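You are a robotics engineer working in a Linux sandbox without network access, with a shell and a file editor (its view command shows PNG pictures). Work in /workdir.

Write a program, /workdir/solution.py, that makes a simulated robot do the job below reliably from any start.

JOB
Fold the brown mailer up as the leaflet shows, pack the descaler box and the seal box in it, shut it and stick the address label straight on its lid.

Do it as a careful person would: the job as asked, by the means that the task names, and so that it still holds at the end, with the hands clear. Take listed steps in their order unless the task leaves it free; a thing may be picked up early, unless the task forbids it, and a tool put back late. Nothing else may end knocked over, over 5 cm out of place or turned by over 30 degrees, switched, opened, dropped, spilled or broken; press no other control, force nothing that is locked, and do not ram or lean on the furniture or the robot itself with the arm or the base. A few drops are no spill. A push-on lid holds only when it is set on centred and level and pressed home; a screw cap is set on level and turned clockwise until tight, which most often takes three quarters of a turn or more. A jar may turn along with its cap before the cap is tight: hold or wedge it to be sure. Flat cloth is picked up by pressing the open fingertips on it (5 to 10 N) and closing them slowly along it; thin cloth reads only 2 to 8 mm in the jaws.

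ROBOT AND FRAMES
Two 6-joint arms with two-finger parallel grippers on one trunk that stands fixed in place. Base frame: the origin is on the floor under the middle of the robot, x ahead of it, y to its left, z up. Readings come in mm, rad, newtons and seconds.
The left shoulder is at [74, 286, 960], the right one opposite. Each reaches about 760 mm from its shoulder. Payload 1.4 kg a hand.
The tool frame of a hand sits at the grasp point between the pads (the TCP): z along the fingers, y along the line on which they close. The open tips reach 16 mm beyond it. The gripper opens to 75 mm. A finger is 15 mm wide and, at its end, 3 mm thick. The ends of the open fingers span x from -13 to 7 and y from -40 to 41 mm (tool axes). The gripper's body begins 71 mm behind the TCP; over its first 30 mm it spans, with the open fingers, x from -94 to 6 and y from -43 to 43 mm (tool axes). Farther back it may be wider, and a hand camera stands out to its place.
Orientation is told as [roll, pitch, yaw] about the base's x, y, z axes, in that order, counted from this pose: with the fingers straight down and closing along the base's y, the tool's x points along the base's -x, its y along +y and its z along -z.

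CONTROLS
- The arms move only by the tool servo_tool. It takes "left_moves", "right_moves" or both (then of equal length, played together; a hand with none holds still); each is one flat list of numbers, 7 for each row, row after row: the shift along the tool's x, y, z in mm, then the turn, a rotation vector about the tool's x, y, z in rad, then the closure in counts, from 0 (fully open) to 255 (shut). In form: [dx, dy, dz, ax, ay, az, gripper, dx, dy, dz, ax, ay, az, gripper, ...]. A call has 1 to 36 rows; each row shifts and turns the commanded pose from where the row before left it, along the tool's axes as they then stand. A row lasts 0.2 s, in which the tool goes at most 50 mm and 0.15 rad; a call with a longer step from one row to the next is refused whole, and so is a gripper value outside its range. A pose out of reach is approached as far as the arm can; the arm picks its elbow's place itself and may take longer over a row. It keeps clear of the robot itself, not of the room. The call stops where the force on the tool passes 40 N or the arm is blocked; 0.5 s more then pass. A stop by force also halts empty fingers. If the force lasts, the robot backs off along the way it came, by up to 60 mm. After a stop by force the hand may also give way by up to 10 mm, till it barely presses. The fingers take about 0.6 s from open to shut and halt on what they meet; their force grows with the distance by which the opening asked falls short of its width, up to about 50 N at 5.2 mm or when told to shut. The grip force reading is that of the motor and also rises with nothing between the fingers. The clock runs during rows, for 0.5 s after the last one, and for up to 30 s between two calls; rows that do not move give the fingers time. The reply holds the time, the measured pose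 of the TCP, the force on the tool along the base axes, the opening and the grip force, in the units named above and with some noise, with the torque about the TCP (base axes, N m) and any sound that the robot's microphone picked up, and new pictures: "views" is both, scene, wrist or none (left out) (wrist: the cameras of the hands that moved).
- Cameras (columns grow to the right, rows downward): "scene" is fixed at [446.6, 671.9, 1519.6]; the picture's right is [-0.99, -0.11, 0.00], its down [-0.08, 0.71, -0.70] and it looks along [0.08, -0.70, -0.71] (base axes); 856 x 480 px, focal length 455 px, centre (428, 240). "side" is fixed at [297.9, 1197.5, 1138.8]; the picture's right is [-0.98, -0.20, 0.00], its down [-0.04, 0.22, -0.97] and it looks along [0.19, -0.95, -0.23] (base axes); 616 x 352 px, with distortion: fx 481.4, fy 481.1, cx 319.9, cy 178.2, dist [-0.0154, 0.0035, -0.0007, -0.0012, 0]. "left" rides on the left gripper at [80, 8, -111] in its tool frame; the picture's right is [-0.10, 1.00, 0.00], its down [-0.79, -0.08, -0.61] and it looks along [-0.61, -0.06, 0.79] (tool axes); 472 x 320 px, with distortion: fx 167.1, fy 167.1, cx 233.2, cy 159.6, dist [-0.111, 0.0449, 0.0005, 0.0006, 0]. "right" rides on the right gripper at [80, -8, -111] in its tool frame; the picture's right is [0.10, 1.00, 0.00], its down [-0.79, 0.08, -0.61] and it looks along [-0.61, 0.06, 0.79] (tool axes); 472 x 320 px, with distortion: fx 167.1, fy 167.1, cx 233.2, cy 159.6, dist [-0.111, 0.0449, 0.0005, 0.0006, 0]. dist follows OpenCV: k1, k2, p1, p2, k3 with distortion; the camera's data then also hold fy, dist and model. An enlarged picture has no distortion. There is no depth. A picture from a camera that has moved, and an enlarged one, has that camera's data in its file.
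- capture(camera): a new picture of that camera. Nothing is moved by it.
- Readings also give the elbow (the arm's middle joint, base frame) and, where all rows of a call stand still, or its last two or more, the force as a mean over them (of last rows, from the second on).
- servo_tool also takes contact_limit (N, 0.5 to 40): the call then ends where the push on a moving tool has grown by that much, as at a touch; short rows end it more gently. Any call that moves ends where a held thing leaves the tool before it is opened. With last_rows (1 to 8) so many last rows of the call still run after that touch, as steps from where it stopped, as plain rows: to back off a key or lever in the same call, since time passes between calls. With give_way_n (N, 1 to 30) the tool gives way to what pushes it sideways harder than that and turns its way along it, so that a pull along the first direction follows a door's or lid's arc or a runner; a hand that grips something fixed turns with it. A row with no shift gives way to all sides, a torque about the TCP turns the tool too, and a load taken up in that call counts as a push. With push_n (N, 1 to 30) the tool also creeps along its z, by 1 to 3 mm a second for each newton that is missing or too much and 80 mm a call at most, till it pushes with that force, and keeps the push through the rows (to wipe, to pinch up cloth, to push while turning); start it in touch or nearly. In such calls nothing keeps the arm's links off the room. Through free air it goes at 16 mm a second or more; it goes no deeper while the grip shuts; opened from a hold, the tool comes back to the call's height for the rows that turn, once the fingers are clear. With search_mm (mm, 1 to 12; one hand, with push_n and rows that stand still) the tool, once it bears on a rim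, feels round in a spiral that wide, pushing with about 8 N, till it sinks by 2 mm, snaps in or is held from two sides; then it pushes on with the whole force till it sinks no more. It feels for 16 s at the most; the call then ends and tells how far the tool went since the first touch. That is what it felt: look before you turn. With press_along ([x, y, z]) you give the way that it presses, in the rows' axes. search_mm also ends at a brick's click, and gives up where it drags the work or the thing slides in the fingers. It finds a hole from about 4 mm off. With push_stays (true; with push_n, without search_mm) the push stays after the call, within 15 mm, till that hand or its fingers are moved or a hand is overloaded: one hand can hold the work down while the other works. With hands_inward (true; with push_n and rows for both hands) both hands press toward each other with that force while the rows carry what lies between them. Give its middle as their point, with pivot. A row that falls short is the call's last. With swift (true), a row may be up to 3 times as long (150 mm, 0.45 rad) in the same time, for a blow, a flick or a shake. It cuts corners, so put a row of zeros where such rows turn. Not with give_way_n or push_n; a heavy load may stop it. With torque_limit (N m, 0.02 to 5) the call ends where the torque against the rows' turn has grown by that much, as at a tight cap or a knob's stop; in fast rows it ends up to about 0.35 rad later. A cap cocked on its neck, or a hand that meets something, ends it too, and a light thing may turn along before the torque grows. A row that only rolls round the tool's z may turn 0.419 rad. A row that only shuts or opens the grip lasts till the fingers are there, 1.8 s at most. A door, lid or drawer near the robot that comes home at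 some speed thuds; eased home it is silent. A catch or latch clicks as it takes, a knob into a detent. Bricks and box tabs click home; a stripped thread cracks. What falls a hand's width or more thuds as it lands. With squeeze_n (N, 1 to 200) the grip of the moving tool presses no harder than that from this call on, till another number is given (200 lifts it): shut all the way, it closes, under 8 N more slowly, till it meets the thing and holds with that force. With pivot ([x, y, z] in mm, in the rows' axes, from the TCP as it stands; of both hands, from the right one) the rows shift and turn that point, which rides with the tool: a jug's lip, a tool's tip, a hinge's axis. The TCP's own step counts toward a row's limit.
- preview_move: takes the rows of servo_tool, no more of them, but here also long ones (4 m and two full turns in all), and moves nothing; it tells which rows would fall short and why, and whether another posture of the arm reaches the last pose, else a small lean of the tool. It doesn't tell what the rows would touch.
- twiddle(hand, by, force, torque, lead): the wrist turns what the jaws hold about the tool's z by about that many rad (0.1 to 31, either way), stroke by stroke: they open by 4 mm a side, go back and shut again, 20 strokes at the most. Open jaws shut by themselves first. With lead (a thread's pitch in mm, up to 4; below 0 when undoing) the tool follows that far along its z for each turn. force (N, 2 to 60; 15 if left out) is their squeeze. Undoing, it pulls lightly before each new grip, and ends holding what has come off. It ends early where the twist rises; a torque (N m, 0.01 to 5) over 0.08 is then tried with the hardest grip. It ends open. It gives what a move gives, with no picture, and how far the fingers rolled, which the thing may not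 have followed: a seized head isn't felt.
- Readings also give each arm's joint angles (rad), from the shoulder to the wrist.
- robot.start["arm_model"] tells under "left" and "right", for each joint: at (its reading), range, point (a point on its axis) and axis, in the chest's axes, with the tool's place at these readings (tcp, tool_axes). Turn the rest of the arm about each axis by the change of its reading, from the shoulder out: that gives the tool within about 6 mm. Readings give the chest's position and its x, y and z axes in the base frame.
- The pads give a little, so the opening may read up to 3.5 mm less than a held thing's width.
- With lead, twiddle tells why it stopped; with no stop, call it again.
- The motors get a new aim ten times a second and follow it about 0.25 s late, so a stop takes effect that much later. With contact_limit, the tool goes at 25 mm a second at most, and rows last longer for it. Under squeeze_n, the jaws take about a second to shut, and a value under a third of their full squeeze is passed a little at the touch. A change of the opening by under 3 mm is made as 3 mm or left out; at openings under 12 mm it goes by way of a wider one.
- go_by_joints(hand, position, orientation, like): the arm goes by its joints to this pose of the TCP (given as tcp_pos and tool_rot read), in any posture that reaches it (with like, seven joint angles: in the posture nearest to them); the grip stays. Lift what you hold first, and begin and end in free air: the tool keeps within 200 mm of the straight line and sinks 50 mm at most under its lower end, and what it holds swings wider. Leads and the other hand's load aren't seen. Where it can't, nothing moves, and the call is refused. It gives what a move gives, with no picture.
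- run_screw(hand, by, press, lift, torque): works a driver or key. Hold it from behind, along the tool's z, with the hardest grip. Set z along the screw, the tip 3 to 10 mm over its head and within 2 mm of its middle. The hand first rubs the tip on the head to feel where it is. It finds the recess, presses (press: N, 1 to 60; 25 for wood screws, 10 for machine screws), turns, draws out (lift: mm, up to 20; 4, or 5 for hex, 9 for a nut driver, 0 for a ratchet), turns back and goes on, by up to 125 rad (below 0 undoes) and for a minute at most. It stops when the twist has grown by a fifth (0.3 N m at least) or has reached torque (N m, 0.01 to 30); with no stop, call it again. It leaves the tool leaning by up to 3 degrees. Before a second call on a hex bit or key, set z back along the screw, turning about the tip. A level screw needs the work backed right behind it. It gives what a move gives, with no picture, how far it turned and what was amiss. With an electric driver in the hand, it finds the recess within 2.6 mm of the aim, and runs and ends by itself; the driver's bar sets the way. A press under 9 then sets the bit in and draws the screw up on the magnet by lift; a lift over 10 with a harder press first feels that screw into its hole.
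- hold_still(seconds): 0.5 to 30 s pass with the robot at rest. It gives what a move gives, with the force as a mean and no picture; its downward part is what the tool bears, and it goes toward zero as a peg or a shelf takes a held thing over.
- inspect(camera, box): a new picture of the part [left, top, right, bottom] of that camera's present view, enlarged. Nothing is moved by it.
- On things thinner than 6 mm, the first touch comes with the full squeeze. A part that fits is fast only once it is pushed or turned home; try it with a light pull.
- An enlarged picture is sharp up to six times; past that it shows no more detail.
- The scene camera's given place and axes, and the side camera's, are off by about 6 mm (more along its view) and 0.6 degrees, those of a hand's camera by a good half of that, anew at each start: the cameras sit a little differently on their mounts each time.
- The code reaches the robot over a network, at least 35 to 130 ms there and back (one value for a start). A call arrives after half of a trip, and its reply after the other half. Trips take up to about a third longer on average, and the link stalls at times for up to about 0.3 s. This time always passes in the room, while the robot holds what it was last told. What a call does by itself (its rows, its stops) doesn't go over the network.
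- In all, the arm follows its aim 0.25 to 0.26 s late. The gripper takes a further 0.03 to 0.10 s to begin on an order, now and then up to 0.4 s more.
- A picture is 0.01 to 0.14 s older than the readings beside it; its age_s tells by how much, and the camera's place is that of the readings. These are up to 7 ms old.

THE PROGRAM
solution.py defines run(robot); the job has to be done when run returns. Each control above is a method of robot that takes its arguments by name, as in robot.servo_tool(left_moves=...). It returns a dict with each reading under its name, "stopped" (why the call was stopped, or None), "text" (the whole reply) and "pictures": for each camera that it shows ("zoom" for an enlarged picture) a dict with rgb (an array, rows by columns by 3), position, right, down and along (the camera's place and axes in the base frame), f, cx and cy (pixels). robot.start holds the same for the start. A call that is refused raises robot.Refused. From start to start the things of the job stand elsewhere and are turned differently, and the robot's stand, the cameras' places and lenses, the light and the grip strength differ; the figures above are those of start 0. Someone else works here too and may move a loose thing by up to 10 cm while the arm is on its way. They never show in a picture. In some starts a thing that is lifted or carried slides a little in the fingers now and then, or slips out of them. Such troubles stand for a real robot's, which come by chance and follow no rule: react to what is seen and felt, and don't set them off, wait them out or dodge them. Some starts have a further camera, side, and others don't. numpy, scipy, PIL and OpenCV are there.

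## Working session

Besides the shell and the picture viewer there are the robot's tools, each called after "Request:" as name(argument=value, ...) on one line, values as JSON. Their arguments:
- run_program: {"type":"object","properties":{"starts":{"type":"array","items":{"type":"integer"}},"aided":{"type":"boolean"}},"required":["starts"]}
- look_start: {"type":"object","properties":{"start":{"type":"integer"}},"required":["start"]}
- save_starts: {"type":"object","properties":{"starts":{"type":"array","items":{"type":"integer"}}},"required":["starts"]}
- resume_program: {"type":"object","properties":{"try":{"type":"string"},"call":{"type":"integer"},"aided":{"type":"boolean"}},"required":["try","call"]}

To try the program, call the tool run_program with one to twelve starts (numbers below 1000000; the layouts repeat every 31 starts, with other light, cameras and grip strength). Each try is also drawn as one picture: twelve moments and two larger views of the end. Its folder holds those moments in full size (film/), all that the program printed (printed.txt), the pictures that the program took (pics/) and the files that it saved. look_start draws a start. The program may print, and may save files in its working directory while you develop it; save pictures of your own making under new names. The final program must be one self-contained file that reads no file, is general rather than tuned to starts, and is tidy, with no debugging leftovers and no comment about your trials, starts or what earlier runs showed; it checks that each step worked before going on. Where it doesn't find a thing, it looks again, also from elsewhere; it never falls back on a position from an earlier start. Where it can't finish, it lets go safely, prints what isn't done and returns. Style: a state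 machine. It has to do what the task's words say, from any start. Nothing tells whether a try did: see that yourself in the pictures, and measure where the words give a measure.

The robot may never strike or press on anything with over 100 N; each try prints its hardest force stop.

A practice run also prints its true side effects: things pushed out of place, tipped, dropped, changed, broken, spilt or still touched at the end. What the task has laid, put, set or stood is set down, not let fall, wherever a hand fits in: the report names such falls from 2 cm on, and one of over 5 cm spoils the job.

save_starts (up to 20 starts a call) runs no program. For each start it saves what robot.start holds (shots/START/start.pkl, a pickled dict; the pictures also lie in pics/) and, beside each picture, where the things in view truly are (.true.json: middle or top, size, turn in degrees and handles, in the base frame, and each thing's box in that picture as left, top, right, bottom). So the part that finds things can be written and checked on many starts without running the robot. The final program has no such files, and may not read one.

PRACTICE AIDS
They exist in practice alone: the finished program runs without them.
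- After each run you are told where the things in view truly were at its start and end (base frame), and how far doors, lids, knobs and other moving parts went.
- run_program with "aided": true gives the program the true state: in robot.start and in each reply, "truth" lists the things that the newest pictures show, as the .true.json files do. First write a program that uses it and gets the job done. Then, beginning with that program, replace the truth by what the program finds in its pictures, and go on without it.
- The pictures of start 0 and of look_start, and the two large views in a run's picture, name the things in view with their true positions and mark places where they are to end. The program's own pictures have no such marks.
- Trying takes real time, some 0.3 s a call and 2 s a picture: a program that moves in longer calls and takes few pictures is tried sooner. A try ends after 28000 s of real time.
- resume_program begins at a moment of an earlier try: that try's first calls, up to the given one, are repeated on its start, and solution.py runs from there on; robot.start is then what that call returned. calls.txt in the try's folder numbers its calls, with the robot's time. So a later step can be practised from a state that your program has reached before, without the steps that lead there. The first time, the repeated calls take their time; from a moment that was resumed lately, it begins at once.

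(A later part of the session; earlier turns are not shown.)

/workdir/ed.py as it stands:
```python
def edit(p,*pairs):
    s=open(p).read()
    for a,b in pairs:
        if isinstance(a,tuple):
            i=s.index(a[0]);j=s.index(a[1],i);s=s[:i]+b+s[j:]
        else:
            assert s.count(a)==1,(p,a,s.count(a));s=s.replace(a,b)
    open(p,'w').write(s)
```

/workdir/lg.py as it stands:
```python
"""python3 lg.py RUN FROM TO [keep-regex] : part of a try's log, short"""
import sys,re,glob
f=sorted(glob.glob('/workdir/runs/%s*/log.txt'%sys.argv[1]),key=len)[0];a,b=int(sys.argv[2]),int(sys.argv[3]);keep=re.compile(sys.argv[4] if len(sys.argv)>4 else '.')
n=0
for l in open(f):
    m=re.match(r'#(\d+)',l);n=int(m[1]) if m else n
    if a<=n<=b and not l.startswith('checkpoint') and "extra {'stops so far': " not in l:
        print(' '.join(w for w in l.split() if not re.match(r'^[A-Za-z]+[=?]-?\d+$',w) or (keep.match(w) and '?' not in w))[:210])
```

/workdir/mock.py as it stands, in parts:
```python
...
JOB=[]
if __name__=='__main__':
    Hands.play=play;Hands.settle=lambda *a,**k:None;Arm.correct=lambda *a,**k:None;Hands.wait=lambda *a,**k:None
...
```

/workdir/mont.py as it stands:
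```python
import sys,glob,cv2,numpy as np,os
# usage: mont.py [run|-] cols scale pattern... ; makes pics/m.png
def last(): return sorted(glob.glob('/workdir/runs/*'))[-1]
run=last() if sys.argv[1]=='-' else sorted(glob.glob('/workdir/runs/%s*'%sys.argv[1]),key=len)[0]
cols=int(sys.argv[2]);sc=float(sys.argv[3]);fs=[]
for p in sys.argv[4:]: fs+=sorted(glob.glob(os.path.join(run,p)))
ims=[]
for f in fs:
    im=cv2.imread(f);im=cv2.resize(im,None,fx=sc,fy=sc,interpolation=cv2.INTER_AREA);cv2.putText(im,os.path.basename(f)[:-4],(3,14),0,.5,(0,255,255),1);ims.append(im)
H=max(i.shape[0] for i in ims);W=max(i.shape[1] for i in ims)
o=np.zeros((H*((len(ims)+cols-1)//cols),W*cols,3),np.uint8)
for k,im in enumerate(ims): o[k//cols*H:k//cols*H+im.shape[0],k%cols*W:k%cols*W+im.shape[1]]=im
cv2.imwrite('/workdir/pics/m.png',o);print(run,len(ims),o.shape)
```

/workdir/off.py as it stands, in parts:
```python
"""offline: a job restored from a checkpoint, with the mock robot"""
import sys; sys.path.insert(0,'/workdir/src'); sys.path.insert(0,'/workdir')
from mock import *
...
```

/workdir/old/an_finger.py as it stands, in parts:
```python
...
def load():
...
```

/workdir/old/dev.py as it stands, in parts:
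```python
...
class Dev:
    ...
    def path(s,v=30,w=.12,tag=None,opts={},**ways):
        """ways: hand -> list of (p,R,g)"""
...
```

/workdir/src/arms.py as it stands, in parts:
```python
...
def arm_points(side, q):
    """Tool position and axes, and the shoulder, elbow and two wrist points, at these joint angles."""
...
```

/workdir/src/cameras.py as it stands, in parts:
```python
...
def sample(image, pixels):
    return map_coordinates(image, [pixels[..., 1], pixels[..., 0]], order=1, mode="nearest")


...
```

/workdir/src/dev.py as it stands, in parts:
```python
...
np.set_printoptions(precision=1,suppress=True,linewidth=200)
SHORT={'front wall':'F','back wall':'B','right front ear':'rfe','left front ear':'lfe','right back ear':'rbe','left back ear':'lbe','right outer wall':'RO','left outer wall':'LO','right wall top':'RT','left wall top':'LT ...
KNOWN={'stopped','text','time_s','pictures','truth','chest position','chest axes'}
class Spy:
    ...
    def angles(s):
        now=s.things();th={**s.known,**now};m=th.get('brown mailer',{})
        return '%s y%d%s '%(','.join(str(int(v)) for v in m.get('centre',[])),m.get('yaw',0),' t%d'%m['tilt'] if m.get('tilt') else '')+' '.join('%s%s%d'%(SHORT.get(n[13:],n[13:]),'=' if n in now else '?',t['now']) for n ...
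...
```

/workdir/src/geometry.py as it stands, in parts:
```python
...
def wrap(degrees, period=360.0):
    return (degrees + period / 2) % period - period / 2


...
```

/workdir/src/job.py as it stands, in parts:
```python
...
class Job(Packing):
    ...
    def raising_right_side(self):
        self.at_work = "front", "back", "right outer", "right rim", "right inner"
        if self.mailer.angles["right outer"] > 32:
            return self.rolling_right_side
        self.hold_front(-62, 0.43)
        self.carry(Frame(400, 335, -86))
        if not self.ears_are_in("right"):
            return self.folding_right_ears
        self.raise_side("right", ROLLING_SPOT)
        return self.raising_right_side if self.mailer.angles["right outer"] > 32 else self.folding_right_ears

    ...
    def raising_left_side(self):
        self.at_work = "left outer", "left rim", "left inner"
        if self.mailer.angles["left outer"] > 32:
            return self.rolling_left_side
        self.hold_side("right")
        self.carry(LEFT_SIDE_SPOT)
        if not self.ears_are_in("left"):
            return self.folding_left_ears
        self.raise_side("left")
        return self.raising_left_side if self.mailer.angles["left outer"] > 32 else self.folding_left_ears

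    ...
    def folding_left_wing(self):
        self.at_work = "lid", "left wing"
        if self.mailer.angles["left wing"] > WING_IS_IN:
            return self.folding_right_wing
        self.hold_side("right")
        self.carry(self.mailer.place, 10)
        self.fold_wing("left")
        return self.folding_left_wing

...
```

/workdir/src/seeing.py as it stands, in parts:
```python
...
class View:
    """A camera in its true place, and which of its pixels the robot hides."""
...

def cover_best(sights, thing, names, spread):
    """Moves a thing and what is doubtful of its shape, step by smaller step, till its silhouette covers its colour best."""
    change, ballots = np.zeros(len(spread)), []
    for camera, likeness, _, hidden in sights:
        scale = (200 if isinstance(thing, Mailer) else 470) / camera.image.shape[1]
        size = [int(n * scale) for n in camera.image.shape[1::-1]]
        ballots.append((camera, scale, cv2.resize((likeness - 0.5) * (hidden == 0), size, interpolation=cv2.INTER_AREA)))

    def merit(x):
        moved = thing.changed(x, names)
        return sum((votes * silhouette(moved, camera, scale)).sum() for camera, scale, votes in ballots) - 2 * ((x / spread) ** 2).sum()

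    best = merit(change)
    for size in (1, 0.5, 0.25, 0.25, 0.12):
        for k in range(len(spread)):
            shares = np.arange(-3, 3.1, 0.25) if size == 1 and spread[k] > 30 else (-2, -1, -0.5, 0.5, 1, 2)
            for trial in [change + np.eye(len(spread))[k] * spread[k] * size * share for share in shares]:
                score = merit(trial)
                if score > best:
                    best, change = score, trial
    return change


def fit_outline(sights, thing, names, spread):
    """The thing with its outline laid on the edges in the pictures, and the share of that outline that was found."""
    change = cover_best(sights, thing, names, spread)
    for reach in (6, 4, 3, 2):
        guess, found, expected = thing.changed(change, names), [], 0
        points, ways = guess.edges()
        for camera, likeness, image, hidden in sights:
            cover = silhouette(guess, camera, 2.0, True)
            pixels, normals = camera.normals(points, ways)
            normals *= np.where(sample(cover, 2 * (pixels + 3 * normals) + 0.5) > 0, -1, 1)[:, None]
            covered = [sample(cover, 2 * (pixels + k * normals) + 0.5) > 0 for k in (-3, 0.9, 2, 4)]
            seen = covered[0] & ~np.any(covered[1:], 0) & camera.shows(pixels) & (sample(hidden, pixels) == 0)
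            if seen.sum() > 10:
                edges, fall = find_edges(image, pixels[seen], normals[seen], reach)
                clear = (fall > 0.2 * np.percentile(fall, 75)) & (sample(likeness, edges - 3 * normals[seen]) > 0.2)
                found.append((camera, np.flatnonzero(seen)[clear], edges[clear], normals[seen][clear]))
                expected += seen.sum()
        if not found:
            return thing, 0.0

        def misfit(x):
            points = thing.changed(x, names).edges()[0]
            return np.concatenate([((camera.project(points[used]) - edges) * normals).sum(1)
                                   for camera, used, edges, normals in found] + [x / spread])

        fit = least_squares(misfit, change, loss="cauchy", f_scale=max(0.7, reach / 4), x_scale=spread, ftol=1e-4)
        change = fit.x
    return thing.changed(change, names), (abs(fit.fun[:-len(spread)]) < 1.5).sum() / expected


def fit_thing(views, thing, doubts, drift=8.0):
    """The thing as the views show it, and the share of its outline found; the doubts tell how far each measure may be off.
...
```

```bash
cd /workdir && sed -n '/MARK raising_back/,/#165/p' runs/119_start97/log.txt | head -20 | cut -c1-200; python3 - <<'EOF'
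import pickle,sys,numpy as np,re,glob
sys.path.insert(0,'src')
from arms import *
np.set_printoptions(precision=1,suppress=True,linewidth=200)
for r,a,b in [('119_start97',138,160),('119_start93',159,166)]:
    W=pickle.load(open(f'runs/{r}/wrench.pkl','rb'));L={x[0]:x for x in pickle.load(open(f'runs/{r}/log.pkl','rb'))}
    for k,h,aim,j,w in W:
        if h=='right' and a<=k<=b: print('  ',k,L[k][1][:6],w[:3],'off',arm_points(h,aim)[0]-arm_points(h,j)[0],np.round((aim-j)*100,1),np.round(j*100))
EOF
grep -c 'blocked' runs/119_*/log.txt
```

```text
#137 MARK raising_back t268 | 399,240,741 y8 
checkpoint raising_back call 137
   #144 extra {'stopped in row 1 (right hand)': 'the arm was blocked (hand on something outside); the commanded pose is now the measured one'}
   #148 extra {'stopped in row 3 (right hand)': 'the arm was blocked (hand on something outside); the commanded pose is now the measured one'}
   #152 extra {'stopped in row 6 (right hand)': 'the arm was blocked (hand on something outside); the commanded pose is now the measured one'}
#160 on edge |l e-0,-0,1 F0,-4,-4 o33 | 400,241,741 y8 
#161 scooped |l e3,-23,-19 F-0,0,-0 o1 | 400,236,741 y8 LID=3
#165   seen q0.90 [402.8 239.6] 8.1 flap=-1 lid=5 back=-0 | 400,236,741 y8 LID=3
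#184 MARK raising_back t346 | 393,116,742 y-3 B=56 LID=-6
checkpoint raising_back2 call 184
#184 MARK raising_front t346 | 393,116,742 y-3 B=56 LID=-6
checkpoint raising_front call 184
Trouble in raising front: the left hand closed on nothing
#187 TROUBLE the left hand closed on nothing ['96, in raising_front', '139, in wedge_front_wall']
#187 trouble |l e0,3,1 F0,-1,-1 o2 |r e-1,-0,0 F0,-0,-0 o1 | 366,38,742 y6 B=99 LID=-2
#193   seen q0.45 [367.5  81.5] 5.8  | 366,38,742 y5 B?89 F?1 LID?-2
#198   seen q0.65 [369.8  40.4] 5.6 front=1 back=53 lid=-3 | 366,38,742 y5 B=55 F?1 LID=-6
#200   seen q0.65 [369.8  40.3] 5.6 front=1 back=54 lid=-3 | 366,38,742 y5 B=55 F?1 LID=-6
#201 MARK raising_front t382 | 366,38,742 y5 B?55 F?1 LID?-6
checkpoint raising_front2 call 201
   138 servo_ [ 0.3  0.6 -0.5] off [-1.9  0.2  0.3] [-0.8 -0.7  0.5 -0.   0.5 -0.3] [-79.   1. 164. 135. 157.   0.]
   139 servo_ [-0.5 -1.1  0.6] off [ 0.4  2.  -0.4] [ 0.2  0.5 -0.5 -0.5 -0.1  0.2] [ 96.  92. 118.  38. 152.  88.]
   140 servo_ [-4.  -3.9  0.7] off [ 1.2 -0.8 -1.7] [-0.3  0.   0.8 -1.2  0.3 -0.3] [ 96. 120.  95.  32. 152.  88.]
   141 servo_ [-0.3 -1.4 -0.1] off [ 0.8 -0.8 -2.5] [-0.3  0.1  1.1 -1.6  0.5 -0.3] [ 96. 120.  95.  32. 152.  88.]
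   142 servo_ [-2.1 -0.7  1.9] off [ -4.1  -7.4 -14.9] [-0.   1.7  0.9  1.  -0.4 -0. ] [ 95. 121.  96.  30. 152.  87.]
   143 servo_ [1.2 1.8 9.9] off [-28.7 -50.9 -69.9] [-0.3  7.5  4.2 11.8 -2.2 -1.6] [ 96. 121.  97.  30. 152.  87.]
   144 servo_ [ 0.8  0.3 -0.9] off [0. 0. 0.] [0. 0. 0. 0. 0. 0.] [ 96. 121.  96.  28. 153.  87.]
   145 go_by_ [-2.  -3.1  0.8] off [0.  0.5 0. ] [ 0.1 -0.3  1.  -1.3 -0.2 -0.1] [ 96. 121.  95.  29. 153.  88.]
   146 go_by_ [ 1.1 -0.2 -0.4] off [-0.1  0.   0.2] [-0.  -0.2  0.4 -0.4  0.1 -0. ] [ 96. 121.  96.  28. 153.  87.]
   147 servo_ [1.8 0.2 0. ] off [-0.2  0.   0.3] [-0.  -0.2  0.4 -0.4  0.1 -0. ] [ 96. 121.  96.  28. 153.  87.]
   148 servo_ [-0.5  0.2  0.3] off [0. 0. 0.] [0. 0. 0. 0. 0. 0.] [ 96. 121.  96.  27. 152.  88.]
   149 go_by_ [ 0.1 -0.9 -0.1] off [0.6 0.4 0.8] [ 0.  -0.3  0.7 -1.  -0.1 -0.1] [ 96. 122.  96.  28. 152.  88.]
   150 go_by_ [1.7 0.8 0. ] off [-0.1  0.2  1.1] [ 0.1 -0.1 -0.4  0.6 -0.1 -0.2] [ 96. 121.  97.  27. 152.  88.]
   151 servo_ [1.  0.5 0.2] off [-0.1  0.2  1.1] [ 0.1 -0.1 -0.3  0.4 -0.2 -0.2] [ 96. 121.  96.  27. 153.  88.]
   152 servo_ [-0.7 -0.2  0.2] off [0. 0. 0.] [0. 0. 0. 0. 0. 0.] [ 96. 122.  96.  26. 152.  89.]
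   153 go_by_ [ 0.  -1.7  0.2] off [0.2 1.  0.2] [ 0.1  0.   0.2 -0.8  0.  -0.2] [ 96. 122.  96.  27. 152.  89.]
   154 go_by_ [-1.2 -0.8 -0.3] off [0.1 1.  0.1] [ 0.1 -0.   0.4 -0.9 -0.2  0. ] [ 96. 122.  95.  27. 152.  89.]
   155 servo_ [-1.3 -0.3 -0.1] off [0.1 1.  0.1] [ 0.1 -0.   0.4 -0.9 -0.2  0. ] [ 96. 122.  95.  27. 152.  89.]
   156 servo_ [-0.3 -2.3  9.6] off [-33.3 -46.7 -65.7] [ 0.3  6.7  3.9 12.8 -0.3 -1.9] [ 96. 122.  96.  29. 151.  88.]
   157 servo_ [-0.8  0.4  7.7] off [-33.4 -46.6 -65.8] [ 0.3  6.6  4.3 12.4 -0.4 -2. ] [ 96. 122.  96.  29. 151.  88.]
   158 servo_ [1.3 0.1 8.4] off [-33.4 -46.7 -65.7] [ 0.3  6.5  4.4 12.4 -0.3 -2. ] [ 96. 122.  96.  29. 151.  88.]
   159 servo_ [ 0.3 -0.2  9. ] off [-33.4 -46.7 -65.7] [ 0.3  6.5  4.4 12.4 -0.3 -2. ] [ 96. 122.  96.  29. 151.  88.]
   160 servo_ [ 0.1 -0.5  7.5] off [-33.4 -46.7 -65.7] [ 0.3  6.5  4.4 12.4 -0.3 -2. ] [ 96. 122.  96.  29. 151.  88.]
   159 servo_ [-2.3 -2.2  0.6] off [ 2.8  1.5 -2.3] [-0.2  1.4 -1.6 -0.3 -0.  -0.1] [ 99. 113. 107.  19. 150.  96.]
   160 servo_ [ 0.  -0.1  1.6] off [ 1.8 -0.  -5.4] [-0.2  2.1 -2.6  1.4 -0.  -0.2] [ 99. 114. 107.  17. 150.  96.]
   161 servo_ [-1.7 -0.9  0.8] off [ 1.  -0.3 -5. ] [-0.1  1.6 -1.6  0.7 -0.3 -0. ] [ 98. 115. 105.  19. 150.  96.]
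   162 servo_ [0.2 0.5 3.5] off [ -3.8  -8.3 -20.8] [-0.1  3.2 -0.7  2.4 -0.5 -0.3] [ 98. 116. 105.  19. 150.  96.]
   163 servo_ [-1.5 -1.7 11.5] off [-26.9 -56.  -79.4] [-0.6  8.8  2.9 14.8 -2.5 -2.4] [ 99. 116. 105.  19. 150.  96.]
   164 servo_ [ 0.6 -1.4 12.9] off [-34.7 -56.  -85. ] [ 0.2  9.7  2.8 15.5 -1.3 -2.4] [ 99. 116. 106.  18. 150.  96.]
   165 servo_ [ 0.   0.4 11.9] off [-34.5 -56.  -85. ] [ 0.2  9.7  2.7 15.6 -1.5 -2.3] [ 99. 116. 106.  18. 150.  96.]
   166 servo_ [ 0.6  0.2 12.1] off [-34.5 -56.  -85. ] [ 0.2  9.8  2.7 15.6 -1.3 -2.4] [ 99. 116. 106.  18. 150.  96.]
runs/119_start100/log.txt:0
runs/119_start101/log.txt:0
runs/119_start102/log.txt:0
runs/119_start104/log.txt:0
runs/119_start92/log.txt:0
runs/119_start93/log.txt:0
runs/119_start94/log.txt:0
runs/119_start95/log.txt:0
runs/119_start96/log.txt:0
runs/119_start97/log.txt:3
runs/119_start98/log.txt:0
runs/119_start99/log.txt:0
```

```bash
cd /workdir && python3 - <<'EOF'
import pickle,sys,glob,numpy as np
sys.path.insert(0,'src')
from dev import *
out=[];low=[]
for f in sorted(glob.glob('runs/11[79]_*/look_*.pkl')):
    _,prior,doubts,drift,m,share,truth,st=pickle.load(open(f,'rb'))
    for n,s in doubts.items():
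        z=(m.angles[n]-prior.angles[n])/s
        if abs(z)>2.2: print(f[5:-4],st,n,'%.0f->%.0f s%d q%.2f'%(prior.angles[n],m.angles[n],s,share),'|',' '.join(w for w in truth.split() if w[:2] in('B=','B?','F=','F?','TF') or w[:3]=='LID' or w[1:2]=='w'))
    if share<0.45: low.append((f[5:-4],st,round(share,2)))
print(low)
EOF
```

```text
117_start87/look_0707 folding_right_wing right wing 91->43 s20 q0.65 | B=90 F=89 lw=89 LID?-4 rw=91
117_start88/look_0258 raising_right_side lid 3->-7 s4 q0.72 | B=84 F=90 TF?1
117_start91/look_0285 raising_right_side right front ear 81->180 s45 q0.78 | B=82 F=90 LID?-1 TF?1
119_start100/look_0213 raising_back flap 3->-66 s10 q0.68 | B=99 LID=-4 TF=-1
119_start100/look_0261 raising_front lid 48->33 s5 q0.48 | B=96 LID=-15 TF=-14
119_start101/look_0247 raising_front back 102->83 s6 q0.69 | B=93 F=71 LID=-1 TF=1
119_start102/look_0719 folding_flap flap -1->13 s5 q0.58 | B=90 F=89 lw=92 LID?-5 rw=93
119_start104/look_0203 raising_front front 0->24 s10 q0.66 | B=92 LID=-2
119_start93/look_0283 folding_right_ears lid -1->24 s5 q0.81 | B=96 F=90 LID=-4
119_start93/look_0315 raising_right_side lid 24->-6 s4 q0.80 | B=85 F=90 LID?-4
119_start93/look_0315 raising_right_side right back ear 81->236 s45 q0.80 | B=85 F=90 LID?-4
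119_start97/look_0184 raising_back back 90->160 s20 q0.49 | B=56 LID=-6
119_start97/look_0184 raising_back flap -1->-54 s10 q0.49 | B=56 LID=-6
119_start97/look_0198 raising_front back 160->53 s40 q0.65 | B=55 F?1 LID=-6
[('117_start86/look_0397', 'rolling_right_side', np.float64(0.31)), ('117_start86/look_0419', 'rolling_right_side', np.float64(0.43)), ('117_start86/look_0424', 'rolling_right_side', np.float64(0.43)), ('117_start86/look_0426', 'rolling_right_side', np.float64(0.43)), ('117_start88/look_0704', 'folding_flap', np.float64(0.42)), ('117_start89/look_0717', 'folding_flap', np.float64(0.45)), ('119_start97/look_0193', 'raising_front', np.float64(0.45)), ('119_start99/look_0342', 'rolling_right_side', np.float64(0.44))]
```

```bash
cd /workdir && nproc && cat > evlook.py <<'EOF'
"""evlook.py TAG runs... : refits the stored looks with the present src, saves errors against the truth in /tmp/ev_TAG.pkl"""
import os;os.environ['OMP_NUM_THREADS']=os.environ['OPENBLAS_NUM_THREADS']='1'
import pickle,sys,glob,re,numpy as np,multiprocessing as mp
sys.path.insert(0,'/workdir/src')
from dev import *
import seeing
cv2.setNumThreads(1)
KEY={'front':'F','back':'B','lid':'LID','flap':'TF','right outer':'RO','left outer':'LO','right rim':'RT','left rim':'LT','right wing':'rw','left wing':'lw','right back ear':'rbe','left back ear':'lbe','right front ear':'rfe','left front ear':'lfe','right inner':'RI','left inner':'LI'}
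def load(f):
    vs,prior,doubts,drift,m,share,truth,st=pickle.load(open(f,'rb'));views=[]
    for c,h in vs:
        cam=object.__new__(Camera);vars(cam).update(c);cam.image=np.float32(cam.image);views.append(View(cam,h))
    return views,prior,doubts,drift,m,share,truth,st
def one(f):
    views,prior,doubts,drift,m,share,truth,st=load(f)
    if sys.argv[1]!='old': m,share=fit_thing(views,prior,doubts,drift)
    T={k:float(v) for k,v in re.findall(r'(\w+)[=?](-?\d+)',truth)};x,y,_,yaw=map(float,re.match(r'(-?\d+),(-?\d+),(\d+) y(-?\d+)',truth).groups())
    return f,st,share,np.r_[m.place.origin[:2]-(x,y),wrap(m.place.yaw-yaw)],{n:(m.angles[n],T.get(KEY[n],0.),prior.angles[n],s) for n,s in doubts.items()}
if __name__=='__main__':
    fs=sorted(f for r in sys.argv[2:] for f in glob.glob(f'/workdir/runs/{r}*/look_*.pkl'))
    with mp.Pool() as p: R=p.map(one,fs,4)
    pickle.dump(R,open(f'/tmp/ev_{sys.argv[1]}.pkl','wb'))
    E={};P=[]
    for f,st,q,d,a in R:
        for n,(v,t,pr,s) in a.items():
            if 'ear' not in n or s<20: E.setdefault(n.replace('left ','').replace('right ',''),[]).append(v-t)
    for n,e in E.items(): e=abs(np.array(e));print('%-10s n%4d med %.1f p90 %.1f p99 %.1f >10:%d >20:%d'%(n,len(e),np.median(e),np.percentile(e,90),np.percentile(e,99),(e>10).sum(),(e>20).sum()))
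    for run in {f.split('/')[3] for f,*_ in R}:
        D=np.array([d for f,_,_,d,_ in R if f.split('/')[3]==run]);P+=list(D-np.median(D,0))
    P=np.array(P);r=np.linalg.norm(P[:,:2],axis=1);print('pos med %.1f p90 %.1f p99 %.1f >8:%d yaw p90 %.1f p99 %.1f q %.3f'%(np.median(r),*np.percentile(r,[90,99]),(r>8).sum(),*np.percentile(abs(P[:,2]),[90,99]),np.mean([x[2] for x in R])))
EOF
time python3 evlook.py old 117 119
```

```text
2
flap       n 102 med 2.4 p90 7.6 p99 53.3 >10:8 >20:3
lid        n 456 med 1.5 p90 5.1 p99 33.3 >10:18 >20:9
back       n 178 med 1.2 p90 4.4 p99 12.9 >10:5 >20:1
front      n  57 med 2.2 p90 14.5 p99 35.8 >10:14 >20:4
back ear   n  35 med 0.7 p90 4.0 p99 9.4 >10:0 >20:0
front ear  n  35 med 0.7 p90 39.9 p99 87.1 >10:4 >20:4
outer      n  76 med 1.7 p90 7.4 p99 10.0 >10:1 >20:0
rim        n  35 med 3.3 p90 30.5 p99 46.6 >10:4 >20:4
inner      n   4 med 43.7 p90 43.9 p99 44.0 >10:4 >20:4
wing       n  63 med 2.4 p90 8.7 p99 51.7 >10:5 >20:2
pos med 0.8 p90 2.0 p99 5.5 >8:3 yaw p90 0.7 p99 1.0 q 0.810
real	0m1.854s
user	0m1.303s
sys	0m1.313s
```

```bash
cd /workdir && python3 - <<'EOF'
import pickle,numpy as np,random
R=pickle.load(open('/tmp/ev_old.pkl','rb'));hard=[];easy=[]
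for f,st,q,d,a in R:
    if 'start86' in f and int(f[-8:-4])>380 or 'start100' in f and int(f[-8:-4])>215 or 'start97' in f and int(f[-8:-4])>186: continue
    bad={n:'%.0f/%.0f(%.0f,%d)'%v for n,v in a.items() if abs(v[0]-v[1])>7 and not('ear' in n and v[3]>20)}
    if bad: hard.append(f);print(f[14:-4].replace('_start','_').replace('/look_0',' '),st[:14],'%.2f'%q,*('%s %s'%x for x in bad.items()))
    else: easy.append(f)
random.seed(0);pickle.dump((hard,random.sample(easy,110)),open('/tmp/subset.pkl','wb'));print(len(hard),len(easy))
EOF
```

```text
117_86 211 raising_front 0.73 front 8/0(0,10)
117_87 220 raising_front 0.69 front 15/0(0,10)
117_87 707 folding_right_ 0.65 right wing 43/91(91,20)
117_87 711 folding_right_ 0.67 right wing 34/91(43,5)
117_87 776 placing_for_li 0.62 flap 39/53(54,15)
117_87 786 shutting 0.95 flap 42/53(39,15)
117_88 174 raising_front 0.72 front 11/0(0,10)
117_88 874 checking 0.61 lid 49/91(90,25)
117_88 875 checking 0.60 lid 57/91(49,15) flap 95/88(60,25)
117_89 182 raising_back 0.87 lid -9/0(-10,15)
117_89 197 raising_front 0.80 front 8/0(0,10)
117_89 450 raising_left_s 0.82 left outer 43/51(45,20)
117_89 750 placing_for_li 0.78 flap 82/53(55,15)
117_90 168 raising_back 0.78 lid -11/-2(-10,15)
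117_90 184 raising_front 0.70 front 9/0(0,10) lid -10/0(-11,5)
117_90 237 folding_right_ 0.80 right back ear -37/-45(-36,8)
117_90 346 rolling_right_ 0.65 right outer 97/89(90,20)
117_90 422 raising_left_s 0.82 left outer 42/51(45,20)
117_90 545 packing 0.73 lid 6/-1(-5,5)
117_90 547 placing_for_wi 0.81 lid 11/-1(6,8)
117_91 197 raising_front 0.67 front 21/0(0,10)
117_91 441 raising_left_s 0.70 left rim -1/7(10,10)
117_91 724 folding_right_ 0.77 right wing 99/90(91,20)
119_100 213 raising_back 0.68 flap -66/-1(3,10)
119_101 190 raising_back 0.83 lid -14/-3(-10,15)
119_101 207 raising_front 0.67 front 11/0(0,10) lid -11/0(-14,5)
119_101 247 raising_front 0.69 back 83/93(102,6) lid -11/-1(-11,8)
119_101 473 raising_left_s 0.78 left outer 43/52(45,20)
119_101 686 folding_left_w 0.76 left wing 78/91(91,15)
119_101 784 shutting 0.66 flap 46/55(58,15)
119_101 794 shutting 0.66 flap 45/55(46,15)
119_102 202 raising_front 0.67 front 18/0(0,10)
119_102 257 folding_right_ 0.89 right back ear -35/-45(-36,8)
119_102 322 raising_right_ 0.73 right rim 9/17(10,10)
119_102 456 raising_left_s 0.56 left outer 42/52(45,20)
119_102 603 packing 0.89 lid -10/-2(-6,5)
119_102 712 folding_right_ 0.57 right wing 104/93(91,15)
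119_102 719 folding_flap 0.58 lid -15/-5(-10,8) flap 13/0(-1,5)
119_102 735 folding_flap 0.67 lid -15/-6(-15,10)
119_102 744 placing_for_li 0.69 lid -15/-6(-15,10)
119_102 800 shutting 0.78 lid 81/91(90,25)
119_102 808 pressing_lid 0.80 lid 81/91(90,25)
119_102 828 sticking_label 0.86 lid 80/91(81,3)
119_102 891 checking 0.81 lid 82/91(90,25)
119_104 203 raising_front 0.66 front 24/0(0,10)
119_104 461 raising_left_s 0.77 left outer 43/53(45,20)
119_104 666 folding_left_w 0.76 left wing 76/89(91,15)
119_92 171 raising_back 0.80 lid -13/-5(-10,15)
119_92 188 raising_front 0.59 front 12/0(0,10)
119_92 437 raising_left_s 0.81 left outer 42/52(45,20)
119_92 666 folding_right_ 0.72 right wing 97/89(91,15)
119_92 709 shutting 0.99 flap 37/56(58,15)
119_93 226 raising_front 0.58 front 14/0(0,10)
119_93 283 folding_right_ 0.81 lid 24/-4(-1,5)
119_93 800 shutting 0.96 lid 81/91(90,25)
119_93 894 checking 0.95 lid 81/91(90,25)
119_94 201 raising_front 0.74 front 13/0(0,10)
119_94 240 raising_front 0.86 lid 6/-2(-2,8)
119_94 315 raising_right_ 0.65 right rim -3/4(10,10)
119_94 426 folding_left_e 0.76 left front ear 11/75(11,8)
119_94 458 folding_left_e 0.74 left front ear 3/82(3,8)
119_94 490 folding_left_e 0.74 left front ear -2/86(0,8)
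119_94 523 folding_left_e 0.74 left front ear 2/88(3,8)
119_95 175 raising_back 0.85 lid -14/-4(-10,15)
119_95 190 raising_front 0.69 front 11/0(0,10)
119_95 438 raising_left_s 0.83 left outer 42/51(45,20)
119_96 169 raising_front 0.78 front 12/0(0,10)
119_96 789 shutting 0.67 flap 44/52(53,15)
119_97 184 raising_back 0.49 back 160/56(90,20) lid -27/-6(-10,15) flap -54/0(-1,10)
119_98 208 raising_front 0.75 front 8/0(0,10)
119_98 762 folding_left_w 0.66 left wing 97/90(91,15)
119_98 819 folding_right_ 0.88 right wing 99/90(91,15)
119_99 213 raising_front 0.60 front 12/0(0,10) lid -12/-3(-8,5)
119_99 753 shutting 0.93 flap 45/54(57,15)
74 482
```

```bash
cd /workdir && python3 lg.py 119_start94 395 560 'seen|MARK|TROUBLE|most' | cut -c1-120; grep -E 'seen' runs/119_start94/log.txt | awk '{n=substr($1,2)+0; if(n>=415&&n<=560) print}' | cut -c1-150; python3 mont.py 119_start94 3 0.6 'ov_042[0-9]_*' 'ov_045[0-9]_*'; cp pics/m.png pics/m1.png; python3 mont.py 117_start88 2 0.8 'ov_0874_*' 'ov_0875_*'
```

```text
#397 ready |l e-2,1,-0 F1,1,-0 o4 | 415,220,741 y-84
#398 ear -16 |l e4,-3,1 F-1,-0,-0 o2 | 415,220,741 y-84
#399 ear 29 |l e4,1,2 F-0,-1,0 o4 | 415,220,741 y-84
#400 ear 75 |l e-2,3,1 F0,-1,0 o5 | 415,220,741 y-84
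#401 ear 120 |l e-4,6,1 F0,-1,1 o5 | 415,220,741 y-84
#402 ear 150 |l e0,2,3 F-0,0,-0 o0 | 415,220,741 y-84
#404 most |l e1,-4,-3 F-0,-0,0 o5 | 415,220,741 y-84
#411 ready |l e-0,2,-0 F1,0,-0 o2 | 415,220,741 y-84
#412 ear 21 |l e5,-1,2 F-0,1,-0 o9 | 415,220,741 y-84
#413 ear 56 |l e-2,-0,-3 F1,1,0 o6 | 416,220,741 y-84
#414 ear 91 |l e1,0,-2 F0,-0,1 o6 | 416,220,741 y-85
#415 ear 126 |l e1,-0,2 F1,-1,0 o5 | 416,220,741 y-84
#416 ear 150 |l e0,-0,1 F0,-1,0 o4 | 416,220,741 y-84
#416 most |l e0,-0,1 F0,-1,0 o4 | 416,220,741 y-84
#418 MARK raising_left_side t665 | 416,220,741 y-84
#422 seen q0.76 [407.3 223.2] -84.3 | 416,220,741 y-84
#422 MARK folding_left_ears t666 | 416,220,741 y-84
#426 seen q0.76 [407.2 223.3] -84.3 | 416,220,741 y-84
#430 ready |l e-1,0,-6 F0,0,0 o5 | 416,220,741 y-84
#431 ear -16 |l e5,-4,-4 F-1,-0,0 o3 | 416,220,741 y-84
#432 ear 29 |l e6,-2,-0 F-1,0,1 o2 | 416,220,741 y-84
#433 ear 75 |l e2,2,2 F-1,-0,1 o1 | 416,220,741 y-84
#434 ear 120 |l e-6,8,5 F1,0,-0 o4 | 416,220,741 y-84
#435 ear 150 |l e-6,9,8 F1,1,-1 o7 | 416,220,741 y-84
#437 most |l e3,-5,-5 F0,-0,-0 o2 | 415,220,741 y-84
#442 ready |l e-1,1,1 F0,0,-0 o2 | 415,220,741 y-84
#443 ear 21 |l e-1,5,1 F1,0,-0 o2 | 416,220,741 y-84
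#444 ear 56 |l e0,-2,-1 F1,1,-1 o4 | 416,220,741 y-84
#445 ear 91 |l e2,-4,-2 F1,1,-0 o4 | 416,220,741 y-84
#446 ear 126 |l e-1,-2,-1 F1,-1,0 o5 | 416,220,741 y-84
#447 ear 150 |l e-1,-1,-1 F1,-1,0 o4 | 415,220,741 y-84
#448 most |l e1,0,0 F1,-1,0 o3 | 415,220,741 y-84
#450 MARK raising_left_side t705 | 415,220,741 y-84
#454 seen q0.74 [407. 223.6] -84.4 | 415,220,741 y-84
#454 MARK folding_left_ears t706 | 415,220,741 y-84
#458 seen q0.74 [407. 223.8] -84.3 | 416,220,741 y-84
#462 ready |l e1,-1,-4 F0,0,0 o3 | 416,220,741 y-84
#463 ear -16 |l e5,-5,-5 F-1,-0,0 o2 | 416,220,741 y-84
#464 ear 29 |l e7,-5,0 F-1,-0,0 o2 | 416,220,741 y-84
#465 ear 75 |l e4,-0,1 F-1,-0,1 o2 | 416,220,741 y-84
#466 ear 120 |l e-5,8,6 F1,1,-0 o4 | 416,220,741 y-84
#467 ear 150 |l e-4,4,2 F1,1,-0 o1 | 415,220,741 y-84
#468 most |l e1,-1,-1 F1,0,-0 o3 | 415,220,741 y-84
#473 ready |l e-1,0,0 F0,0,-0 o1 | 415,220,741 y-84
#474 ear 21 |l e-3,5,1 F1,0,-1 o2 | 415,220,741 y-84
#475 ear 56 |l e2,-2,-0 F1,1,-0 o3 | 415,220,741 y-84
#476 ear 91 |l e2,-5,-1 F2,1,-1 o3 | 415,220,741 y-84
#477 ear 126 |l e-1,-2,1 F2,0,-1 o4 | 415,220,741 y-84
#478 ear 150 |l e-1,-1,-1 F2,-0,-0 o5 | 415,220,741 y-84
#480 most |l e1,-0,-0 F0,-0,0 o2 | 415,220,741 y-84
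#482 MARK raising_left_side t745 | 415,220,741 y-84
#486 seen q0.73 [406.9 224. ] -84.3 | 415,220,741 y-84
#486 MARK folding_left_ears t746 | 415,220,741 y-84
#490 seen q0.74 [407. 223.8] -84.3 | 415,220,741 y-84
#494 ready |l e-0,1,-4 F0,0,0 o4 | 415,220,741 y-84
#495 ear -16 |l e5,-3,-4 F-1,-0,0 o3 | 415,220,741 y-84
#496 ear 29 |l e6,-3,0 F-1,-0,0 o3 | 415,220,741 y-84
#497 ear 75 |l e3,1,2 F-0,-0,1 o2 | 415,220,741 y-84
#498 ear 120 |l e-5,8,5 F1,0,-0 o3 | 415,220,741 y-84
#499 ear 150 |l e-6,5,3 F2,1,-1 o3 | 416,220,741 y-84
#501 most |l e2,-1,-1 F1,0,0 o1 | 416,220,741 y-84
#506 ready |l e-1,-1,2 F1,0,-1 o3 | 416,220,741 y-84
#507 ear 21 |l e-0,4,2 F0,0,-0 o2 | 416,220,741 y-84
#508 ear 56 |l e-0,-2,-1 F1,1,-1 o4 | 416,220,741 y-84
#509 ear 91 |l e3,-4,-2 F0,0,-0 o3 | 416,220,741 y-84
#510 ear 126 |l e-1,-3,0 F2,0,-1 o4 | 416,220,741 y-84
#511 ear 150 |l e-2,-2,0 F3,0,-1 o4 | 416,220,741 y-84
#513 most |l e1,1,-1 F1,-0,-0 o2 | 416,220,741 y-84
#515 MARK raising_left_side t786 | 416,220,741 y-84
#519 seen q0.75 [407. 223.6] -84.3 | 416,220,741 y-84
#519 MARK folding_left_ears t787 | 416,220,741 y-84
#523 seen q0.74 [407.1 223.7] -84.3 | 416,220,741 y-84
#530 ready |l e-1,-1,2 F1,0,-0 o4 | 416,220,741 y-84
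#531 ear -16 |l e5,-3,0 F-1,-0,0 o3 | 416,220,741 y-84
#532 ear 29 |l e5,-3,2 F-1,-0,0 o2 | 416,220,741 y-84
#533 ear 75 |l e1,2,-0 F-1,-0,1 o4 | 416,220,741 y-84
#534 ear 120 |l e-4,7,7 F1,1,-0 o3 | 416,220,741 y-84
#535 ear 150 |l e-5,4,6 F2,3,-1 o3 | 416,220,741 y-84
#537 most |l e3,-1,-3 F-0,-0,0 o2 | 416,220,741 y-84
#543 ready |l e0,-2,-1 F1,0,-1 o3 | 416,220,741 y-84
#544 ear 21 |l e2,3,1 F1,1,-1 o4 | 416,220,741 y-84
#545 ear 56 |l e3,-1,-1 F1,1,-1 o2 | 416,220,741 y-84
#546 ear 91 |l e3,-4,-2 F1,0,-0 o3 | 416,220,741 y-84
#547 ear 126 |l e0,-3,-0 F1,-0,-0 o3 | 416,220,741 y-84
#548 ear 150 |l e-1,-1,0 F2,-0,-1 o4 | 416,220,741 y-84
#550 most |l e2,-0,-1 F0,-0,0 o2 | 416,220,741 y-84
#552 MARK raising_left_side t832 | 416,220,741 y-84
#556 seen q0.73 [407. 224.4] -84.3 | 416,220,741 y-84
#559 beside |l e-1,-0,-1 F0,0,-1 o1 |r e-2,3,5 F-0,-0,1 o13 g8.6 | 420,225,758 y-84 t3
#422   seen q0.76 [407.3 223.2] -84.3 back=88 lid=1 lbe=86 lfe=11 | 416,220,741 y-84 B?90 F=90 lbe=83 lfe=75 LID?-2 rbe=89 rfe=89 RI=98 RO=90 RT=82 TF
#426   seen q0.76 [407.2 223.3] -84.3 back=88 lid=2 lbe=86 lfe=11 | 416,220,741 y-84 B?90 F=90 lbe=83 lfe=75 LID?-2 rbe=89 rfe=89 RI=98 RO=90 RT=82 TF
#454   seen q0.74 [407.  223.6] -84.4 back=88 lid=2 lbe=90 lfe=3 | 415,220,741 y-84 B?90 F=90 lbe=86 lfe=82 LID?-2 rbe=89 rfe=89 RI=98 RO=90 RT=82 TF?
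#458   seen q0.74 [407.  223.8] -84.3 back=88 lid=2 lbe=90 lfe=3 | 416,220,741 y-84 B?90 F=90 lbe=86 lfe=82 LID?-2 rbe=89 rfe=89 RI=98 RO=90 RT=82 TF?
#486   seen q0.73 [406.9 224. ] -84.3 back=88 lid=2 lbe=91 lfe=0 | 415,220,741 y-84 B?90 F=90 lbe?87 lfe=86 LID?-2 rbe=89 rfe=89 RI=98 RO=90 RT=82 TF?
#490   seen q0.74 [407.  223.8] -84.3 back=88 lid=2 lbe=91 lfe=-2 | 415,220,741 y-84 B?90 F=90 lbe?87 lfe=86 LID?-2 rbe=89 rfe=89 RI=98 RO=90 RT=82 TF
#519   seen q0.75 [407.  223.6] -84.3 back=88 lid=2 lbe=91 lfe=3 | 416,220,741 y-84 B?90 F=90 lbe?87 lfe=88 LID?-2 rbe=89 rfe=89 RI=98 RO=90 RT=82 TF?
#523   seen q0.74 [407.1 223.7] -84.3 back=88 lid=2 lbe=91 lfe=2 | 416,220,741 y-84 B?90 F=90 lbe?87 lfe=88 LID?-2 rbe=89 rfe=89 RI=98 RO=90 RT=82 TF?
#556   seen q0.73 [407.  224.4] -84.3 back=87 lid=2 lbe=92 lfe=86 | 416,220,741 y-84 B?90 F=90 lbe?88 lfe=89 LID?-2 rbe=89 rfe=89 RI=98 RO=90 RT=82 TF
/workdir/runs/119_start94 12 (1536, 1698, 3)
/workdir/runs/117_start88 2 (384, 1370, 3)
```

View /workdir/pics/m1.png

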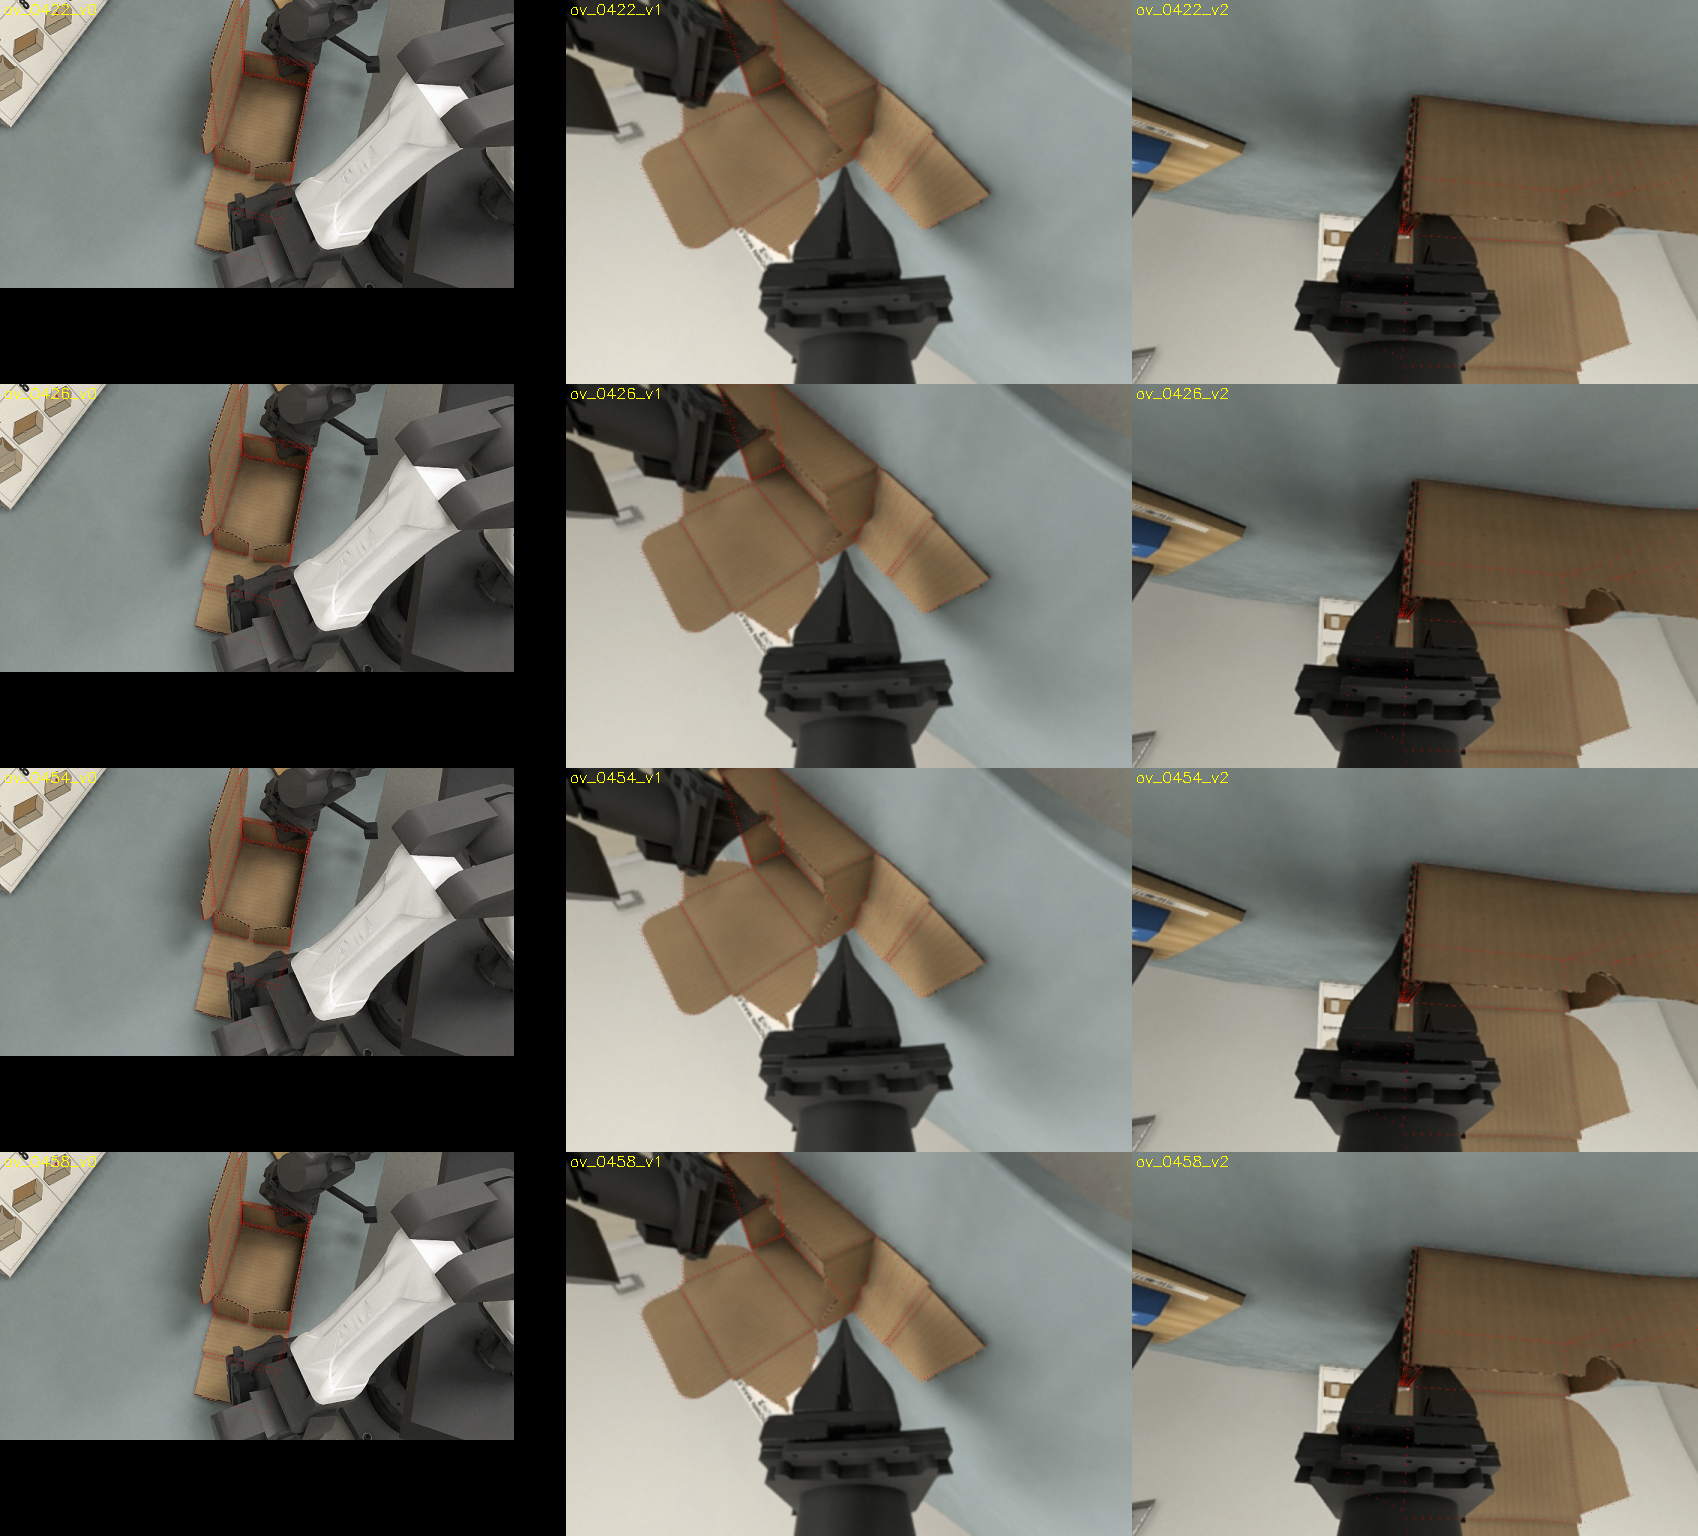

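View /workdir/pics/m.png

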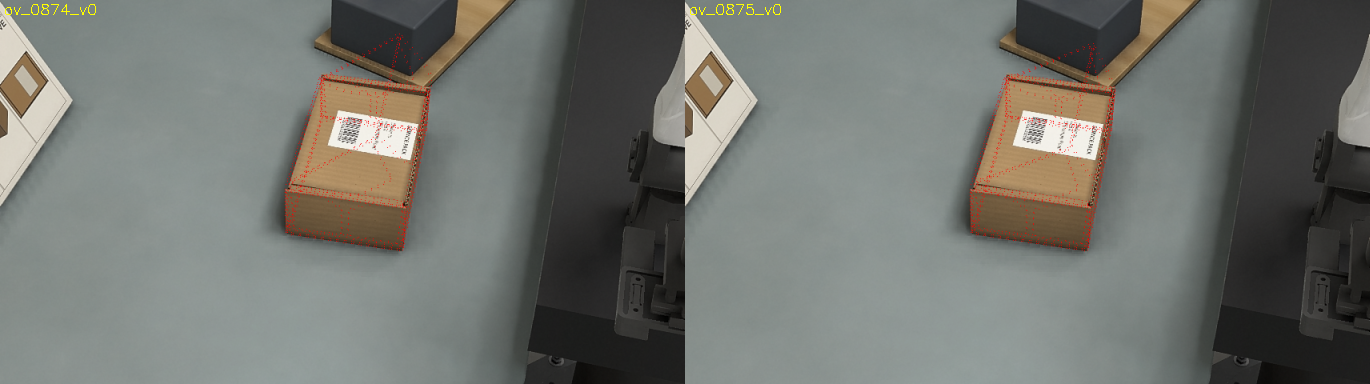

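```bash
cd /workdir && cat > /tmp/e.py <<'EOF'
from ed import edit
edit('src/seeing.py',
('''for camera, scale, votes in ballots) - 2 * ((x / spread) ** 2).sum()''','''for camera, scale, votes in ballots) - (x / spread) ** 2 @ trust'''),
('''    change, ballots = np.zeros(len(spread)), []
''','''    change, ballots, trust = np.zeros(len(spread)), [], np.where(np.arange(len(spread)) < 3, 2, PA)
'''),
('''                                   for camera, used, edges, normals in found] + [x / spread])
''','''                                   for camera, used, edges, normals in found] + [x[:3] / spread[:3]] + [x[3:] / spread[3:] * PB / PN ** .5] * PN)
'''),
('''(abs(fit.fun[:-len(spread)]) < 1.5).sum() / expected''','''(abs(fit.fun[:sum(len(used) for _, used, *_ in found)]) < 1.5).sum() / expected'''),
('''def cover_best(''','''import os
PA,PB,PN=eval(os.environ.get('PRI','2,1,1'))
def cover_best('''))
edit('evlook.py',('''    with mp.Pool() as p:''','''    if not fs: fs=sum(pickle.load(open('/tmp/subset.pkl','rb')),[])
    with mp.Pool() as p:'''))
EOF
PYTHONPATH=. python3 /tmp/e.py; python3 evlook.py old; time PRI=8,2,25 python3 evlook.py a
```

```text
front      n  23 med 10.7 p90 17.5 p99 23.7 >10:12 >20:2
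back       n  72 med 1.9 p90 5.4 p99 37.3 >10:2 >20:1
lid        n 147 med 2.3 p90 9.7 p99 31.4 >10:12 >20:4
wing       n  19 med 5.6 p90 20.2 p99 55.6 >10:5 >20:2
flap       n  40 med 4.0 p90 14.5 p99 60.5 >10:8 >20:3
outer      n  24 med 3.2 p90 9.5 p99 10.1 >10:1 >20:0
rim        n  15 med 2.5 p90 7.5 p99 7.7 >10:0 >20:0
back ear   n  17 med 1.4 p90 5.9 p99 9.6 >10:0 >20:0
front ear  n  17 med 0.9 p90 81.6 p99 87.5 >10:4 >20:4
pos med 0.8 p90 2.2 p99 5.4 >8:1 yaw p90 0.6 p99 1.1 q 0.801
front      n  23 med 10.6 p90 14.0 p99 16.7 >10:12 >20:0
back       n  72 med 1.6 p90 5.2 p99 31.3 >10:1 >20:1
lid        n 147 med 1.8 p90 8.7 p99 12.6 >10:6 >20:1
wing       n  19 med 3.2 p90 11.9 p99 42.0 >10:3 >20:1
flap       n  40 med 3.2 p90 7.7 p99 15.8 >10:3 >20:0
outer      n  24 med 3.3 p90 9.8 p99 11.9 >10:1 >20:0
rim        n  15 med 2.8 p90 7.0 p99 8.5 >10:0 >20:0
back ear   n  17 med 1.8 p90 5.7 p99 9.2 >10:0 >20:0
front ear  n  17 med 0.9 p90 81.2 p99 87.2 >10:4 >20:4
pos med 0.7 p90 2.1 p99 5.1 >8:1 yaw p90 0.7 p99 1.3 q 0.802
real	2m21.047s
user	4m31.687s
sys	0m0.406s
```

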